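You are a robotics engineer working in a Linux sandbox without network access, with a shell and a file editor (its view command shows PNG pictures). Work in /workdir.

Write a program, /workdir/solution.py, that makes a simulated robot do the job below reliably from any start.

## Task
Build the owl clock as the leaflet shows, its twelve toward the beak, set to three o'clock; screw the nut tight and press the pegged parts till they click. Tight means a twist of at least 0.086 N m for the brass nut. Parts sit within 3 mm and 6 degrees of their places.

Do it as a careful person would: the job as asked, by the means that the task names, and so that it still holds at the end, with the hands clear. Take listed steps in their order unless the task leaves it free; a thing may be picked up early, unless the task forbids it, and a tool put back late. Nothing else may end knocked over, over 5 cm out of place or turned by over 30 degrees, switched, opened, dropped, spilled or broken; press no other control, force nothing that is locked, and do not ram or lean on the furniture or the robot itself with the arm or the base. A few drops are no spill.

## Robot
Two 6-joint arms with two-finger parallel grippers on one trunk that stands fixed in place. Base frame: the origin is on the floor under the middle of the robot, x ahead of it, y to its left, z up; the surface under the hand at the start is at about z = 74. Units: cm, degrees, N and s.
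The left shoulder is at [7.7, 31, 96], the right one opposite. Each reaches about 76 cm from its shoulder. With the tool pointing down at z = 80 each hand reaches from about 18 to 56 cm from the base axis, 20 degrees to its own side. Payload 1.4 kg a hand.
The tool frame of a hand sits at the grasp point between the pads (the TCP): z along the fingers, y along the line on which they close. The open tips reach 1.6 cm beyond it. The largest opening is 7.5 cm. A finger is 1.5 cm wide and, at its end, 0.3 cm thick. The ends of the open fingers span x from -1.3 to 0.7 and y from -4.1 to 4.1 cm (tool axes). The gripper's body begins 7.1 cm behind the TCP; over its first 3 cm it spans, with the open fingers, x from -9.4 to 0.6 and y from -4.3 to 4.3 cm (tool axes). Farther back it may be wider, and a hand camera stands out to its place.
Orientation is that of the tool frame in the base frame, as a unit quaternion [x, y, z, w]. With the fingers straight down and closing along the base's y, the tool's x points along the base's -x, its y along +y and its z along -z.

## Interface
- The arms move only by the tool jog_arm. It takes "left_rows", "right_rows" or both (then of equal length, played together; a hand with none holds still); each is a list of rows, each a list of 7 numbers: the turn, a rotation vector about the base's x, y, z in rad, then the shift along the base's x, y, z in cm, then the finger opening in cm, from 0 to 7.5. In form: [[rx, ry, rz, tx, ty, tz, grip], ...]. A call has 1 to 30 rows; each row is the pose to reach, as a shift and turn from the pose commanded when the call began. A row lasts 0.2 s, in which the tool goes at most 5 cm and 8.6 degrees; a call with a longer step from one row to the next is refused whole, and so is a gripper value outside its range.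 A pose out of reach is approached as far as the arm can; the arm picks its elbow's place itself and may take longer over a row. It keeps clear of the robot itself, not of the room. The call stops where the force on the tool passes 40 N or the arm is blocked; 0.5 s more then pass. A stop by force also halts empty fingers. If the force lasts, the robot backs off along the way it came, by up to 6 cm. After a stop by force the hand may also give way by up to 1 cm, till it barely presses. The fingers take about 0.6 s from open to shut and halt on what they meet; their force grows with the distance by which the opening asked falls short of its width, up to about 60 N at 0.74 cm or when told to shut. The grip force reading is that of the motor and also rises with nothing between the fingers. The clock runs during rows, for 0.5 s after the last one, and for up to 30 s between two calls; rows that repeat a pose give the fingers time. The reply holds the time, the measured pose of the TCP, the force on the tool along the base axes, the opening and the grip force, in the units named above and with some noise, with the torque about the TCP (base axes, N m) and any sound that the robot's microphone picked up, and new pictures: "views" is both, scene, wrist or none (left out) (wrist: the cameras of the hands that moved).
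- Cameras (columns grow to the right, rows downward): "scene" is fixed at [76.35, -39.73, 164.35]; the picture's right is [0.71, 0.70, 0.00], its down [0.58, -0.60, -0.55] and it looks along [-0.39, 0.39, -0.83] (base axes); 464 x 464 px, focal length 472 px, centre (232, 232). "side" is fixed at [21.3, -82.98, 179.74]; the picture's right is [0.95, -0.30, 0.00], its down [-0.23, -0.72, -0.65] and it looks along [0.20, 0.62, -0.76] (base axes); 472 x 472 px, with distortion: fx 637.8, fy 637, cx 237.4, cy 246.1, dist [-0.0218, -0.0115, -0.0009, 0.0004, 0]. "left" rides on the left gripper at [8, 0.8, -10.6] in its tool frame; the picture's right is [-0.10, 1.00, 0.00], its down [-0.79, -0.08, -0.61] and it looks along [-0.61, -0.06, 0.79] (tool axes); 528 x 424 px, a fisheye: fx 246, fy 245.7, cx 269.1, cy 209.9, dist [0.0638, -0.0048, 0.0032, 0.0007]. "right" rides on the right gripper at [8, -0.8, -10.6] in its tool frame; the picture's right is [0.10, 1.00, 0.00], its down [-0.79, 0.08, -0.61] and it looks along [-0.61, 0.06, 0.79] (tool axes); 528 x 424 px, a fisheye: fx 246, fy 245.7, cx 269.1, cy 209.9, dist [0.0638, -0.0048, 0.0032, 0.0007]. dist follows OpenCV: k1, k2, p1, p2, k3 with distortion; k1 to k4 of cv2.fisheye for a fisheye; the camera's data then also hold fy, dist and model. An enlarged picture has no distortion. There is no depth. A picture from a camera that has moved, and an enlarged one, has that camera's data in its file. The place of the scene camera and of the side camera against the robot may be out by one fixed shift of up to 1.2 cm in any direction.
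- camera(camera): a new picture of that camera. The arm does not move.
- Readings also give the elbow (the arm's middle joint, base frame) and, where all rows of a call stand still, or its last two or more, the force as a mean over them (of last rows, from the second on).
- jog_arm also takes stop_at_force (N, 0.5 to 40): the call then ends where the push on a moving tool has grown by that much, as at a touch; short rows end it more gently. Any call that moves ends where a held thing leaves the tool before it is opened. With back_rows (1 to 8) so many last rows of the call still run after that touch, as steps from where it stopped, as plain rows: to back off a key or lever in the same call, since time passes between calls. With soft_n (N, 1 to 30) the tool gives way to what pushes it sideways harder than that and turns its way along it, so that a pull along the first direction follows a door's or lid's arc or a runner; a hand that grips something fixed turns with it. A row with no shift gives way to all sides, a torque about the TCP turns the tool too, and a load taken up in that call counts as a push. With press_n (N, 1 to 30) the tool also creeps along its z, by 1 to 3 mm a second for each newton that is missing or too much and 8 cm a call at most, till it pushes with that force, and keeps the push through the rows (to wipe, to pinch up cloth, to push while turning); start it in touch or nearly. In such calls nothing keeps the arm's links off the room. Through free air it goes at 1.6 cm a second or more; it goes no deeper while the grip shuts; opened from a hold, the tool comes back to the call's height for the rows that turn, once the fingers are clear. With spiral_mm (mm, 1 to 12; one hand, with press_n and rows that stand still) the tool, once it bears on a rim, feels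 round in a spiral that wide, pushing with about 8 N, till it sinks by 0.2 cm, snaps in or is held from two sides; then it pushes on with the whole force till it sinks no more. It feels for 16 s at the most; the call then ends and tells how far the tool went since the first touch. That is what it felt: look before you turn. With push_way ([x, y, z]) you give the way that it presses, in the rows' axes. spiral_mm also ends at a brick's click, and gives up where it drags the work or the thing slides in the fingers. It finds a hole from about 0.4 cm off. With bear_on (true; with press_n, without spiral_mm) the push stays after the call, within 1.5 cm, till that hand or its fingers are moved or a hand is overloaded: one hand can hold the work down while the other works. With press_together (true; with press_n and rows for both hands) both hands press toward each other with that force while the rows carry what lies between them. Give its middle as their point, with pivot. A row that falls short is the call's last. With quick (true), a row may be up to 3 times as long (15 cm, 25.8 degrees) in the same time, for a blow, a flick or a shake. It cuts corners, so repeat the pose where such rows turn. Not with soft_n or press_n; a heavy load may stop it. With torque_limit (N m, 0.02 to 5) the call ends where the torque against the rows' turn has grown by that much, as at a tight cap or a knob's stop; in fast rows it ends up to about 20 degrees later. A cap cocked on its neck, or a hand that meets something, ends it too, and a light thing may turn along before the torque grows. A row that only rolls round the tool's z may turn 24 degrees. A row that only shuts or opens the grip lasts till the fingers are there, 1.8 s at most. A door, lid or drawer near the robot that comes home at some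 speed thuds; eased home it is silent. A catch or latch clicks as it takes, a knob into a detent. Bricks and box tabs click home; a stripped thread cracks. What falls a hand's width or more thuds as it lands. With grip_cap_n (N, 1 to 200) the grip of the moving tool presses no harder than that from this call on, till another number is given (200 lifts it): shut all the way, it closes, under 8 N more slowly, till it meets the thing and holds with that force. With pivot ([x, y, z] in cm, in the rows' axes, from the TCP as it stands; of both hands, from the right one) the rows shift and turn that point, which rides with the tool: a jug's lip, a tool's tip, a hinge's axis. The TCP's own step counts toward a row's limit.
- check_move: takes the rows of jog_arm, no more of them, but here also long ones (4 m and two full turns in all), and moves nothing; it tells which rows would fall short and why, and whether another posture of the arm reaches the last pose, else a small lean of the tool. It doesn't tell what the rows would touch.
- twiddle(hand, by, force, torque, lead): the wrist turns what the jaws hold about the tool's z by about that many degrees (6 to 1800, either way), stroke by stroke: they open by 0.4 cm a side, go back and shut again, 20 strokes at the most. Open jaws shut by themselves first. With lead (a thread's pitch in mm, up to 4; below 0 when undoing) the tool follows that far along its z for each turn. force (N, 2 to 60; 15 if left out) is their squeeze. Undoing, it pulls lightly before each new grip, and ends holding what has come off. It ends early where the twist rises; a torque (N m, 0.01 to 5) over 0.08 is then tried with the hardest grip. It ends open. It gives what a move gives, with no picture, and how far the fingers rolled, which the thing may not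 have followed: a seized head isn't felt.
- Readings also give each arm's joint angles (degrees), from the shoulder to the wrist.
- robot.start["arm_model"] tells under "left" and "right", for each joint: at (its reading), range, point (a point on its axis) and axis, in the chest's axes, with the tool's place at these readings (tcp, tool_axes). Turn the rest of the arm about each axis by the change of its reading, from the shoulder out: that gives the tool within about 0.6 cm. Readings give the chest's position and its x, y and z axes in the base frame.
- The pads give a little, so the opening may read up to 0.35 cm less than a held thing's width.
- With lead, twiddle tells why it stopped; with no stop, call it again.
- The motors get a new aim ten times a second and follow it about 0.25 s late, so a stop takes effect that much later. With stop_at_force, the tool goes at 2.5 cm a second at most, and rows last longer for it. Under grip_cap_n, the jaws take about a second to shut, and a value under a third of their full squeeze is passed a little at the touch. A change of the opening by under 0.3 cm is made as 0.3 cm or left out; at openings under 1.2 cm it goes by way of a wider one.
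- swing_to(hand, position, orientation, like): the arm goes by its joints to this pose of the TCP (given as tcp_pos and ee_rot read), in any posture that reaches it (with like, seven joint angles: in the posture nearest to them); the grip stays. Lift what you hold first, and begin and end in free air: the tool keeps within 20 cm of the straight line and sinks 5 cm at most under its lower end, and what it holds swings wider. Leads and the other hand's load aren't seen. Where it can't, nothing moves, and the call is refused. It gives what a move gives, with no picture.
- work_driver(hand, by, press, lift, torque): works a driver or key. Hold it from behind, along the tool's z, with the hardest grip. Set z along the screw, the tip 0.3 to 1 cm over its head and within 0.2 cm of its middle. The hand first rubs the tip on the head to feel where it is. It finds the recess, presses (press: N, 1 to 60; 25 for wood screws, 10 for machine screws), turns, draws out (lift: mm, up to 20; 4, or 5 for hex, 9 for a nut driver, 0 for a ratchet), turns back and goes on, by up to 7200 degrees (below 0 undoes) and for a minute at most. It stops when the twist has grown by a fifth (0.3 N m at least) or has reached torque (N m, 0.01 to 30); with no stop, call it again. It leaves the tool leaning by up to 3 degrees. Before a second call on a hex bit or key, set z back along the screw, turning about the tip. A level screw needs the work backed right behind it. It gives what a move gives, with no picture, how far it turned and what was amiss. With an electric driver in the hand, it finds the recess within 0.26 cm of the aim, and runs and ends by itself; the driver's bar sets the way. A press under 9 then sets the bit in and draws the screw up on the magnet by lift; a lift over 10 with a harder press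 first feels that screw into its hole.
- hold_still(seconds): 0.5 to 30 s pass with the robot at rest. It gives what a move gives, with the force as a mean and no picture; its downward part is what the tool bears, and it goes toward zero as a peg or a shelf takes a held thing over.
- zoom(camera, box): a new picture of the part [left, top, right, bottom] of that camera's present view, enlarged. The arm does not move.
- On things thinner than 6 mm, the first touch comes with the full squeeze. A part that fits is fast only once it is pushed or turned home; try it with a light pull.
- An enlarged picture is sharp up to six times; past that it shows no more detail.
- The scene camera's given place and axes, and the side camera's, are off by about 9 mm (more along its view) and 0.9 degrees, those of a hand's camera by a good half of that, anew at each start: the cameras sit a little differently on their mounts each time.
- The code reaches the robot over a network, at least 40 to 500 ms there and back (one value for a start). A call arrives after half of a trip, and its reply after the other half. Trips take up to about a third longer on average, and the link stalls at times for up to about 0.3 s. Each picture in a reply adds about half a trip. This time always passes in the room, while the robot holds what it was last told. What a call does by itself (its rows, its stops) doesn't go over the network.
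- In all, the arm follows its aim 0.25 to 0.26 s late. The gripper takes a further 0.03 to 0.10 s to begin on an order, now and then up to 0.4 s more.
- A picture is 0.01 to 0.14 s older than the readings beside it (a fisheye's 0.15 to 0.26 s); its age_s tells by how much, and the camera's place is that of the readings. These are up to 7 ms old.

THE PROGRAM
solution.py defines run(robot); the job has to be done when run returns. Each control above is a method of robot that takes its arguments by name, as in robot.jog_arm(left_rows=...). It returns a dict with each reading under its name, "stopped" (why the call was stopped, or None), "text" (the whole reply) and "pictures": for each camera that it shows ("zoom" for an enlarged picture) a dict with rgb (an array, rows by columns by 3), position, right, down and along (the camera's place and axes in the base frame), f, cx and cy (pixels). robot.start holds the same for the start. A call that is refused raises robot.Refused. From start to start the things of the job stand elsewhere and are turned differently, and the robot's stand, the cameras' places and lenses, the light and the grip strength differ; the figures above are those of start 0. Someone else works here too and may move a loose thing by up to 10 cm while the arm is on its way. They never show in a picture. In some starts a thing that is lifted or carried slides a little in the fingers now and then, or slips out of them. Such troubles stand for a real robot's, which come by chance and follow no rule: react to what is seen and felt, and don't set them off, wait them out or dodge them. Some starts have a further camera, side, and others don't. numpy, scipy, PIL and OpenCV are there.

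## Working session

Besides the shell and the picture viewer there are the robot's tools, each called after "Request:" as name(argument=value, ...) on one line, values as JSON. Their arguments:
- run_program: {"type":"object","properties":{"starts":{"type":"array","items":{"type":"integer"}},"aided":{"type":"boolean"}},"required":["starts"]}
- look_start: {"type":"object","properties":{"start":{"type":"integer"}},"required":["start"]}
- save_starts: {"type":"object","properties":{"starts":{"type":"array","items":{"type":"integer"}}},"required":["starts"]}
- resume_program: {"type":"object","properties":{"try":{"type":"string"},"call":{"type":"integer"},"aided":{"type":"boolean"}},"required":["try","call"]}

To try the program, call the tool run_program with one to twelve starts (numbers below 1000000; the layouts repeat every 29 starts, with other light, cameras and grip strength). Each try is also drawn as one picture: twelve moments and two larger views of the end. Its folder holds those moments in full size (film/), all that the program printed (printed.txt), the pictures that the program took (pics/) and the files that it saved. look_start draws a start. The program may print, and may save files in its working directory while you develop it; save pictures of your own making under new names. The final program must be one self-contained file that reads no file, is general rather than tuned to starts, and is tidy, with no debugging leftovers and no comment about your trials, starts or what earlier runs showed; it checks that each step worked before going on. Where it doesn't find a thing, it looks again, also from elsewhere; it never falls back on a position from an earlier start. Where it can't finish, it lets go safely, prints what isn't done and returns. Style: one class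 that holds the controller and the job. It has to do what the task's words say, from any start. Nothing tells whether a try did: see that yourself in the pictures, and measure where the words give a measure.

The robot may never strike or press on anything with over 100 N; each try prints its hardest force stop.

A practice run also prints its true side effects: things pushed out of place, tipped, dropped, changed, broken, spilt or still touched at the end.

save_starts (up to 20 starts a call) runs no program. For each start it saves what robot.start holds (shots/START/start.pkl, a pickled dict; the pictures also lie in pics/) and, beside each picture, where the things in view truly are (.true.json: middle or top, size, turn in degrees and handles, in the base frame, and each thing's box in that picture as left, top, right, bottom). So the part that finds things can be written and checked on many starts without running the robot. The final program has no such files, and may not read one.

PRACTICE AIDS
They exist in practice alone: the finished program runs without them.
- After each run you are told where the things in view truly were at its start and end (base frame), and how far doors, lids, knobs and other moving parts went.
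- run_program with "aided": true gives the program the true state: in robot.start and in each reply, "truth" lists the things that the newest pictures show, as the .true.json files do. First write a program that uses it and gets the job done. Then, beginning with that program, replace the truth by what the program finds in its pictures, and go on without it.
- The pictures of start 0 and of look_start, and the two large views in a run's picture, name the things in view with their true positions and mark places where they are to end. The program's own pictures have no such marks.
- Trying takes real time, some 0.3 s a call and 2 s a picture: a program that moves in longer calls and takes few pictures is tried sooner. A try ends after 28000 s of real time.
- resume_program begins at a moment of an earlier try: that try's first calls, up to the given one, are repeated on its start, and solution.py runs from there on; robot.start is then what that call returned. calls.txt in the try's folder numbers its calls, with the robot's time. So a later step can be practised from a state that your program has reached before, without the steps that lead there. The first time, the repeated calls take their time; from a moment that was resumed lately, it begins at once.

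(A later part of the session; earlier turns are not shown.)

```bash
cd /workdir && ls && wc -l src/*.py && cat src/e_planning.py
```

```text
__pycache__
build.py
dev.py
devdrop.py
devfall.py
devflip.py
devjam.py
devsol.py
dips.py
ds.py
ed.py
exp.py
final.py
hov.py
kin.py
lay.py
lg.py
log.txt
m1.py
m10.py
m11.py
m12.py
m13.py
m14.py
m15.py
m2.py
m3.py
m4.py
m5.py
m6.py
m7.py
m8.py
m9.py
mont.py
pc.py
pics
runs
same.py
shapes.py
shots
solution.py
src
start0
t1.py
t10.py
t11.py
t12.py
t13.py
t14.py
t15.py
t16.py
t17.py
t18.py
t19.py
t2.py
t20.py
t21.py
t22.py
t23.py
t24.py
t25.py
t26.py
t27.py
t28.py
t29.py
t3.py
t30.py
t31.py
t32.py
t33.py
t34.py
t35.py
t36.py
t37.py
t4.py
t5.py
t5b.py
t6.py
t7.py
t8.py
t9.py
t9b.py
t9c.py
tmp
vis.py
   137 src/a_geometry.py
   174 src/b_models.py
   334 src/c_pictures.py
   154 src/c_task.py
   414 src/d_controller.py
   375 src/e_planning.py
   193 src/f_finding.py
   482 src/g_handling.py
   144 src/h_job.py
  2407 total

    # -------------------------------------------------------------- keeping clear

    def lying(self, without=None):
        return [thing for thing in self.things
                if thing is not without and all(thing is not arm.holds for arm in self.arms)]

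    def relief(self, without=None, margin=.25):
        """A map of the heights of the lying things, each grown by the margin."""
        heights = np.full(MAP_SHAPE, TABLE, 'f4')
        solids = [(apply(self.place(thing), body.corners), body.opaque) for thing in self.lying(without)
                  if without is None or thing.on is not without for body in thing.model]
        for corners, filled in sorted(solids, key=lambda item: item[0][:, 2].max()):
            outline = cv2.convexHull(map_cells(corners).astype('i4')[:, ::-1].copy())
            cv2.drawContours(heights, [outline], 0, float(corners[:, 2].max()), cv2.FILLED if filled else 1)
        return grown(heights, margin)

    @staticmethod
    def gaps(heights, tools, points):
        """How far points, riding with one tool pose or many, stay above a map of heights."""
        world = points @ np.swapaxes(tools[..., :3, :3], -1, -2) + tools[..., None, :3, 3]
        cells = map_cells(world)
        return world[..., 2] - heights[cells[..., 0], cells[..., 1]]

    def clearance(self, heights, tools, points):
        return self.gaps(heights, tools, points).min(-1)

    @staticmethod
    def hand_points(arm, *gaps):
        """Points on the fingers at these openings, on the gripper's body and on the camera, in the tool's frame."""
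        return np.vstack([finger_points(*gaps), GRIPPER_FRONT, apply(arm.mount, stack(box(0, 0, 1.3), -2.6, -1.3, 0))])

    def load_points(self, arm):
        """Points on the hand and on what it holds, in the tool's frame."""
        points = self.hand_points(arm, arm.gap, arm.grip)
        if arm.holds is None:
            return points
        return np.vstack([points] + [apply(arm.holds.in_hand, body.points[::4]) for body in arm.holds.model])

    def park(self, arm):
        self.travel(arm, upright(27, arm.shoulder[1] * 1.5, 94, np.sign(arm.shoulder[1]) * 35 * DEG), 88)

    def use(self, arm):
        """Gives this arm the table: the other one goes aside. Its stops may have reset this arm's command."""
        if self.working is not arm:
            self.park(self.working)
            self.working, arm.anchored = arm, False

    def route(self, arm, goal, height):
        """The joints' path that rises over what lies on the way, swings across and comes down to the goal."""
        start = self.tool(arm)
        q0, q1 = arm.q, self.joints_for(arm, goal)
        shares = np.linspace(0, 1, int(np.abs(q1 - q0).max() / (2 * DEG)) + 2)
        swing = np.array([forward(arm.shoulder, q0 + share * (q1 - q0)) for share in shares])
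        swing[:, :3, 3] += np.c_[1 - shares, shares] @ np.array([start - swing[0], goal - swing[-1]])[:, :3, 3]
        heights = self.relief(margin=1.5)
        if np.linalg.norm((goal - start)[:2, 3]) > 6:
            heights = np.maximum(heights, TABLE + (2.9 if arm.holds else 6.4))
        above = self.clearance(heights, swing, self.load_points(arm))
        height = max(height, (swing[:, 2, 3] - above).max() + 1.3)
        swing[:, 2, 3] = np.interp(shares, (0, 1), (max(height, start[2, 3]), max(height, goal[2, 3])))
        first, last = (raised(T, max(0, height - T[2, 3])) for T in (start, goal))
        return [*self.line(arm, start, first), *self.joints_for(arm, swing[1:-1]), self.joints_for(arm, last),
                *self.line(arm, last, goal)]

    def travel(self, arm, goal, height=0.):
        """Takes the hand to a goal. Where the arm falls short, it draws in and sets out anew."""
        self.use(arm)
        arm.approaches = 0
        for _ in range(3):
            self.anchor(arm)
            self.glide(arm, self.route(arm, goal, height))
            if not self.cut_short:
                return
            self.anchor(arm)
            self.glide(arm, [arm.q + np.array([0, -14, 12, 2, 0, 0]) * DEG])
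        raise InterruptedError('the arm does not get to where it is needed')

    def shift(self, arm, goal, speed=3.5):
        """Goes straight to the goal."""
        self.glide(arm, self.line(arm, self.tool(arm), goal), speed)

    def rise(self, arm, height):
        self.shift(arm, raised(self.tool(arm), height))

    # -------------------------------------------------------------- fine moves

    def play_joints(self, arm, aims, pressing=False):
        aims = np.clip(aims, arm.limits[0] + 1.5 * DEG, arm.limits[1] - 1.5 * DEG)
        self.play(arm, [forward(arm.shoulder, q) for q in aims], pressing)

    def slopes(self, arm, q):
        """How fast the tool rises as each joint turns."""
        heights = np.array([self.tool(arm, q=q + change)[2, 3] for change in PROBES])
        return (heights[1:] - heights[0]) / TINY

    def approach(self, arm, goal, height):
        """Backs off upward and comes to stand a height above a goal, by the shoulder alone short of it.

        Every joint arrives from its usual side, so that its friction and backlash are known.
        """
        if not arm.anchored:
            self.rise(arm, 1)
            self.anchor(arm)
        if np.linalg.norm(step_between(self.tool(arm), goal)[3:5]) > 3.5 * DEG:
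            log('re-aim', step_between(self.tool(arm), goal) / UNITS)
            self.rise(arm, 1.5)
            self.shift(arm, raised(goal, height + 2))
        side = (WAYS < 0).astype(int), np.arange(6)
        q = self.joints_for(arm, goal, WAYS)
        q[1] += height / self.slopes(arm, q)[1]
        end = q + arm.friction[side]
        away = end - WAYS * (RUN_UP + 2 * FRICTION)
        rising = np.where([0, 1, 1, 0, 0, 0], away, backward(arm.shoulder, arm.aim)[0])
        arm.approaches += 1
        rest = end - WAYS * EASE
        self.play_joints(arm, [rising, away, away, *np.linspace(end - WAYS * RUN_UP, end, 6), end, rest, rest])
        if self.cut_short:
            raise InterruptedError('the arm has no room to work')
        arm.pull = WAYS
        note('approach', (q - arm.q) / DEG, self.landing(arm, goal))
        learned = arm.friction[side] + np.clip(q - arm.q, -.8 * DEG, .8 * DEG) / min(8, .7 + arm.approaches)
        arm.friction[side] = np.clip(learned, WAYS * FRICTION - 1.3 * DEG, WAYS * FRICTION + 1.3 * DEG)

    def landing(self, arm, goal, load=np.eye(4)):
        """How far off the tool, or a load in it, will be when the shoulder alone has brought it down to a goal."""
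        q = arm.q.copy()
        for _ in range(2):
            q[1] += (goal - self.tool(arm, q=q) @ load)[2, 3] / self.slopes(arm, q)[1]
        return (self.tool(arm, q=q) @ load - goal)[:2, 3]

    def dip(self, arm, depth):
        """Lowers the tool by the shoulder alone, while friction holds the other joints."""
        rest = backward(arm.shoulder, arm.aim)[0]
        end = rest.copy()
        end[1] = max(rest[1], arm.q[1] + arm.friction[0, 1]) - depth / self.slopes(arm, arm.q)[1]
        self.play_joints(arm, [*np.linspace(rest, end, 7)[1:], end])

    def come_down(self, arm, goal, height, wide=.2, deep=.33):
        """After an approach, lowers the tool to the goal; anew where it would land too wide or has sunk too deep."""
        for attempt in range(9):
            if np.linalg.norm(self.landing(arm, goal)) < wide + .025 * attempt:
                for share in (.9, 1, 1):
                    depth = (self.tool(arm) - goal)[2, 3]
                    if depth > .07:
                        self.dip(arm, share * depth - max(0, depth - 2) / 5)
                note('down', (goal - self.tool(arm))[:3, 3])
                if (goal - self.tool(arm))[2, 3] < deep:
                    return
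            self.approach(arm, goal, height)
        raise InterruptedError('the hand does not settle where it should')

    def strain(self, arm, force, q):
        """By how much each motor has to be set off from its joint to press straight down with a force."""
        return -force * self.slopes(arm, q) / 100 / STIFFNESS

    def push(self, arm, force):
        lead = np.where(WAYS > 0, *arm.friction) * [.4, 1, 1, 1, .4, .4]
        start, end = backward(arm.shoulder, arm.aim)[0], arm.q + lead + self.strain(arm, force, arm.q)
        self.play_joints(arm, [*np.linspace(start, end, 5)[1:], end], pressing=True)

    def relax(self, arm):
        """Takes the push off."""
        self.play_joints(arm, np.linspace(backward(arm.shoulder, arm.aim)[0], arm.q, 5)[1:], pressing=True)

    # -------------------------------------------------------------- planning

    def eased(self, part):
        """A part's place, but higher if it lies tilted: a fingertip may then graze the ground."""
        return raised(self.place(part), .3 * part.tilted)

    def opening(self, part, grasp):
        """The widest opening with which the fingers come down round a part, clear of the things beside it."""
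        for spare in (6.5, 5., 3.5, 2., 1.1)[0 if part.kind == 'movement' else 3:]:
            gap, heights = min(7.5, grasp.width + spare), self.relief(part, min(.5, spare / 4))
            if self.clearance(heights, self.eased(part) @ grasp.tool, finger_points(gap)) > .05:
                return gap
        return grasp.width + TIGHT_SPARE

    def grasp_costs(self, arm, grasps, places, maps, spare):
        """For a part lying at each of the places, what each grasp costs; inf where it can't be done."""
        tools = places[..., None, :, :] @ np.array([grasp.tool for grasp in grasps])
        room = np.minimum(self.room(arm, tools), self.room(arm, raised(tools, 3)) + .1)
        costs = np.where(room > 0, 4 * (1 - np.minimum(room, 1)) ** 2, np.inf)
        for index, grasp in enumerate(grasps):
            points = self.hand_points(arm, grasp.width, min(7.5, grasp.width + spare))
            for heights, penalty in zip(maps, (np.inf, 1.5)):
                open_ = np.isfinite(costs[..., index])
                if open_.any():
                    blocked = self.clearance(heights, tools[..., index, :, :][open_], points) < .05
                    costs[..., index][open_] += np.where(blocked, penalty, 0)
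        return costs

    @staticmethod
    def fitting_costs(grasps):
        return np.array([grasp.cost + ((grasp.lean / DEG - 5) / 10) ** 2 for grasp in grasps])

    def goal_of(self, job):
        """Where a step's part belongs. The parts on the shaft are centred on the movement."""
        goal = self.place(self.board) @ job.place
        if job.top > 6:
            goal[:2, 3] = self.place(self.named('movement')[0])[:2, 3]
        return goal

    def named(self, kind):
        return [thing for thing in self.things if own_kind(thing.kind) == kind]

    def placing_costs(self, arm, job, part):
        """What each grasp costs at a step's place, and the turn that a round part should have there."""
        grasps = GRASPS[job.kind]
        maps = [self.relief(part, margin) for margin in (.2, .5)]
        costs = self.grasp_costs(arm, grasps, self.goal_of(job)[None], maps, .9)[0]
        costs += self.fitting_costs(grasps)
        if job.kind == 'nut':
            strokes = self.plan_strokes(self.goal_of(job))
            costs += [abs(wrap(self.heading(self.goal_of(job) @ grasp.tool) - strokes.start + .3))
                      if strokes.arm is arm and strokes.lean == grasp.lean else np.inf for grasp in grasps]
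        turns = np.zeros(len(grasps))
        if job.kind in ROUND:
            best = costs.reshape(-1, len(LEANS)).argmin(0) * len(LEANS) + np.arange(len(LEANS))
            best = np.resize(best, len(grasps))
            turns = np.array([grasps[b].heading - grasp.heading for b, grasp in zip(best, grasps)])
            costs = costs[best]
        return costs, turns

    def inland(self, place):
        """How far a pose lies inside the stretch of table on which the things were found."""
        return cv2.pointPolygonTest(self.known_table, place[:2, 3].tolist(), True)

    def free_spots(self, part, yaws):
        """Poses on the table, between the things, where the part could be laid down, and if possible none failed."""
        spots = np.array([flat(x, y, TABLE, yaw) for x in np.arange(24, 56, 2.) for y in np.arange(-34, 56, 2.)
                          if self.inland(flat(x, y)) > 3 for yaw in yaws])
        points = np.vstack([body.points[::3] for body in part.model] + [np.zeros((1, 3))]) * [1, 1, 0]
        free = self.clearance(self.relief(part, 1.6), spots, points) > -.01
        good = free & np.all(np.linalg.norm(spots[:, None, :2, 3] - self.bad_spots, axis=2) > 6, axis=1)
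        return spots[good if good.any() else free]

    def surroundings(self, part):
        """The maps of heights that a hand at a part must and should keep clear of."""
        return [self.relief(part, margin) for margin in (.3, .9)]

    def picking_costs(self, arm, job, part, maps):
        """What each grasp costs where the part lies. Once dragging has been tried, tight ones are allowed."""
        grasps, here = GRASPS[part.kind], self.eased(part)
        tries = [sum(hand is arm and tried is grasp for hand, tried in job.tried) for grasp in grasps]
        costs = self.grasp_costs(arm, grasps, here[None], maps, 1.1)[0]
        if job.drags:
            tight = self.grasp_costs(arm, grasps, here[None], [self.relief(part, 0)], TIGHT_SPARE)[0]
            costs = np.minimum(costs, tight + 12)
        return costs + 1.5 * np.array(tries)

    def plan(self, job, part):
        """The cheapest next move for a part: to its place, or to a spot where it can be taken anew."""
        if part.kind != job.kind:
            return min((self.plan_righting(arm, job, part) for arm in self.arms), key=lambda plan: plan.cost)
        grasps, here, maps = GRASPS[job.kind], self.place(part), self.surroundings(part)
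        plans, picks, ends = [], [], []
        for arm in self.arms:
            picking = self.picking_costs(arm, job, part, maps)
            placing, turns = self.placing_costs(arm, job, part)
            best = (picking + placing).argmin()
            plans.append(Record(cost=picking[best] + placing[best], arm=arm, part=part, grasp=grasps[best],
                                turn=turns[best], spot=None))
            picking += [grasp.cost / 3 + (grasp.lean / DEG / 35) ** 2 + 2 * (grasp.lean > 48 * DEG) for grasp in grasps]
            picks += [(picking[k], arm, grasps[k]) for k in picking.argsort()[:5] if np.isfinite(picking[k])]
            ends += [(placing[k], arm, grasps[k]) for k in placing.argsort()[:24] if np.isfinite(placing[k])]
        least = min((end[0] for end in ends), default=np.inf) + REGRASP_COST
        if picks and min(plan.cost for plan in plans) > least:
            spots = self.free_spots(part, [0] if part.kind in ROUND else np.arange(0, 360, 20) * DEG)
            onward = np.min([cost + self.grasp_costs(arm, [grasp], spots, maps, 1.1)[:, 0]
                             for cost, arm, grasp in ends], axis=0)
            onward += np.linalg.norm(spots[:, :2, 3] - here[:2, 3], axis=1) / 60
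            order = onward.argsort()[:400]
            for cost, arm, grasp in picks:
                yaws = np.arange(0, 360, 30) * DEG if job.kind in ROUND else np.zeros(1)
                turned = spots[order, None] @ spin(2, yaws)
                total = cost + onward[order, None] + self.grasp_costs(arm, [grasp], turned, maps, 1.1)[..., 0]
                best = np.unravel_index(total.argmin(), total.shape)
                plans.append(Record(cost=total[best] + REGRASP_COST, arm=arm, part=part, grasp=grasp,
                                    turn=0., spot=turned[best]))
        return min(plans, key=lambda plan: plan.cost)

    def plan_righting(self, arm, job, part):
        """The move that turns a fallen part toward upright by a quarter or more, or else lays it better for that."""
        maps, grasps = self.surroundings(part), GRASPS[part.kind]
        picking = self.picking_costs(arm, job, part, maps) + [grasp.cost for grasp in grasps]
        turning = np.array([grasp.lean < 0 for grasp in grasps])
        spots = self.free_spots(part, np.arange(0, 360, 20) * DEG)
        distances, plans = np.linalg.norm((spots - self.place(part))[:, :2, 3], axis=1), []
        for best in (np.where(turning == wanted, picking, np.inf).argmin() for wanted in (True, False)):
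            grasp = grasps[best]
            ends, again = [grasp], grasps[0]
            if turning[best]:
                leans = SETTING_LEANS if job.kind in FLAT else SETTING_LEANS[:1]
                ends, again = [setting_grasp(part.model, grasp, lean) for lean in leans], grasp
            costs = self.grasp_costs(arm, [*ends, again], spots, maps, 1.1)
            later = costs[:, -1].clip(0, 3) if turning[best] else 2 * costs[:, -1] + 7
            costs = costs[:, :-1] + (later + distances / 30)[:, None] - .5 * np.arange(len(ends))
            spot, end = np.unravel_index(costs.argmin(), costs.shape)
            plans.append(Record(cost=picking[best] + costs.min(), arm=arm, part=part, grasp=grasp,
                                spot=spots[spot] @ ends[end].tool @ inverse(grasp.tool)))
        return min(plans, key=lambda plan: plan.cost)

    def plan_sweep(self, corners, ways, height, part=None):
        """The arm and the tool's two end poses for pushing a thing at a height, in the freest of some directions."""
        heights, plans = self.relief(part, .5), []
        ground = (corners[:, 2] - self.gaps(self.relief(part, 0), np.eye(4), corners)).min()
        touches, top = touch_table(0, 0, ground + height, 0.), corners[corners[:, 2] > corners[:, 2].max() - .9]
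        for way, arm in itertools.product(ways, self.arms):
            along = flat(*top.mean(0)[:2], 0, way)
            behind = apply(inverse(along), corners)[:, 0].min()
            places = np.array([along @ flat(behind + ahead) for ahead in (-2, 0, 2.5)])
            crowd = (self.gaps(heights, pose(3 * along[:3, 0]), corners) < -.3).mean()
            crowd += np.clip(-self.inland(along @ flat(4)) / 3, 0, 2)
            costs = self.grasp_costs(arm, touches, places, [heights], 0).max(0)
            costs += [6 * crowd + 2 * abs(np.cos(touch.heading)) + touch.lean ** 2 for touch in touches]
            start, end = places[::2] @ touches[costs.argmin()].tool
            plans.append(Record(cost=costs.min(), arm=arm, way=way, start=start, end=end))
        return min(plans, key=lambda plan: plan.cost)

    def plan_drag(self, job, part):
        """The arm, the touch and the free way by which a part is best slid to where it can be taken, or None."""
        here, grasps, maps = self.place(part), GRASPS[part.kind], self.surroundings(part)
        footprint = np.vstack([body.points[::3] for body in part.model]) * [1, 1, 0]
        bare, plans = self.relief(part, 0), []
        for way in np.arange(0, 360, 20) * DEG:
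            spots = np.array([pose(length * flat(yaw=way)[:3, 0]) @ here for length in range(15)])
            overlaps = (self.gaps(bare, spots, footprint) < -.3).sum(1)
            inland = np.array([self.inland(spot) for spot in spots])
            spots = spots[np.logical_and.accumulate((overlaps <= overlaps[0] + 1) & (inland > min(inland[0], 0) - 1))]
            spots = spots[::2]
            if len(spots) < 2:
                continue
            ease = np.min([np.minimum((self.grasp_costs(arm, grasps, raised(spots, .3 * part.tilted), maps, 1.1)
                                       + self.fitting_costs(grasps) / 3).min(1),
                                      8 + np.linalg.norm(spots[:, :2, 3] - arm.shoulder[:2], axis=1) / 8)
                           for arm in self.arms], axis=0)
            ends = 2 * ease + .2 * np.arange(len(spots)) + 4 * sum(abs(wrap(way - tried)) < .5 for tried in job.drags)
            ends[2:] += 2 * np.logical_or.accumulate(self.clearance(maps[1], spots[2:], footprint) < -.3)
            touches = drag_touches(part.model, way - yaw_of(here))
            for arm in self.arms:
                costs = np.maximum.accumulate(self.grasp_costs(arm, touches, spots, maps, 0)) + ends[:, None]
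                costs = costs[1:] + [touch.cost for touch in touches]
                spot, touch = np.unravel_index(costs.argmin(), costs.shape)
                plans.append(Record(cost=costs.min(), arm=arm, touch=touches[touch], way=way, spot=spots[spot + 1]))
        return min((plan for plan in plans if np.isfinite(plan.cost)), key=lambda plan: plan.cost, default=None)

    def working_costs(self, places):
        """For the board at each of the places, how hard its pegs are to reach."""
        return sum(np.min([self.grasp_costs(arm, GRASPS[job.kind], places @ job.place, [], 0)
                           + self.fitting_costs(GRASPS[job.kind]) for arm in self.arms], axis=(0, 2)).clip(0, 99)
                   for job in self.steps if job.kind != 'face' and job.part is None)

    def plan_board_shift(self):
        """The arm, grasp and spot for a small shift of the board that brings far pegs within reach, or None."""
        here, grasps, heights = self.place(self.board), GRASPS['board'], self.relief(self.board, .8)
        present = self.working_costs(here[None])[0]
        log('working cost', present)
        if present < 70:
            return None
        middle = flat(*middle_of(self.board.model))
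        outline = np.vstack([body.points[::3] for body in self.board.model[:4]]) * [1, 1, 0]
        ways = np.array([[here @ middle @ flat(share * x, share * y, 0, share * turn * DEG) @ inverse(middle)
                          for share in (.4, .7, 1)] for x, y in np.vstack([circle(4, 12), circle(2, 6), [0, 0]])
                         for turn in range(-24, 25, 8)])
        spots = ways[self.clearance(heights, ways, outline).min(1) > -.01, -1]
        if not len(spots):
            return None
        costs = np.array([self.grasp_costs(arm, grasps, spots, [heights], 1.1)
                          + self.grasp_costs(arm, grasps, here[None], [heights], 1.1) for arm in self.arms])
        costs += self.fitting_costs(grasps) / 3 + self.working_costs(spots)[:, None]
        arm, spot, grasp = np.unravel_index(costs.argmin(), costs.shape)
        log('after shift', costs.min(), six(inverse(here @ middle) @ spots[spot] @ middle), grasps[grasp].lean / DEG)
        return Record(arm=self.arms[arm], grasp=grasps[grasp], spot=spots[spot]) if costs.min() < present else None
```

```bash
cd /workdir; cat ed.py; cat build.py; cat devsol.py
```

```text
def sub(p,*pairs):
    s=open(p).read()
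    for a,b in pairs:
        assert a in s,(p,a)
        s=s.replace(a,b,1)
    open(p,'w').write(s)
def between(p,a,b,new):
    s=open(p).read();i=s.index(a);k=s.index(b,i) if b else len(s)
    open(p,'w').write(s[:i]+new+s[k:])
"""build.py: src/*.py -> final.py without log()/note() statements; reports unused and unknown names, long lines"""
import ast,glob,builtins,symtable,re
s=''.join(open(f).read() for f in sorted(glob.glob('/workdir/src/*.py')));L=s.splitlines(True);drop=set()
for n in ast.walk(ast.parse(s)):
    if isinstance(n,ast.Expr) and isinstance(n.value,ast.Call) and isinstance(n.value.func,ast.Name) and n.value.func.id in('log','note'):
        drop|=set(range(n.lineno-1,n.end_lineno))
s=''.join(l for i,l in enumerate(L) if i not in drop).rstrip('\n')+'\n'
open('/workdir/final.py','w').write(s);T=ast.parse(s)
ns={};exec(compile(s,'final','exec'),ns)
loads={n.id for n in ast.walk(T) if isinstance(n,ast.Name) and isinstance(n.ctx,ast.Load)};attrs={n.attr for n in ast.walk(T) if isinstance(n,ast.Attribute) and isinstance(n.ctx,ast.Load)}
print('unused globals',[k for k in ns if k not in loads and k not in('__builtins__','__doc__','run')])
def walk(t):
    for y in t.get_symbols():
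        if y.is_global() and y.is_referenced() and y.get_name() not in ns and not hasattr(builtins,y.get_name()) and t.get_name()!='top':print('UNKNOWN',t.get_name(),y.get_name())
    for c in t.get_children():walk(c)
walk(symtable.symtable(s,'final','exec'))
C=ns['OwlClockBuilder']
for f in ast.walk(T):
    if isinstance(f,ast.FunctionDef):
        if f.name in vars(C) and f.name not in attrs and f.name!='__init__':print('unused method',f.name)
        ld={n.id for n in ast.walk(f) if isinstance(n,ast.Name) and isinstance(n.ctx,ast.Load)}
        st={n.id for n in ast.walk(f) if isinstance(n,ast.Name) and isinstance(n.ctx,ast.Store)}|{a.arg for a in f.args.args}
        if st-ld-{'_'}:print('unused in',f.name,st-ld-{'_'})
own={n.attr for n in ast.walk(T) if isinstance(n,ast.Attribute) and isinstance(n.value,ast.Name) and n.value.id=='self' and isinstance(n.ctx,ast.Store)}
for n in ast.walk(T):
    if isinstance(n,ast.Attribute) and isinstance(n.value,ast.Name) and n.value.id=='self' and n.attr not in own and not hasattr(C,n.attr):print('NO ATTRIBUTE',n.attr,n.lineno)
print('lines',s.count('\n'),'long',[(i+1,len(l)) for i,l in enumerate(s.splitlines()) if len(l)>120])
import sys
sys.path.insert(0,'/workdir')
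from dev import *
def run(robot):
    j=OwlClockBuilder(tap(robot));instrument(j);j.build();final(j)
```

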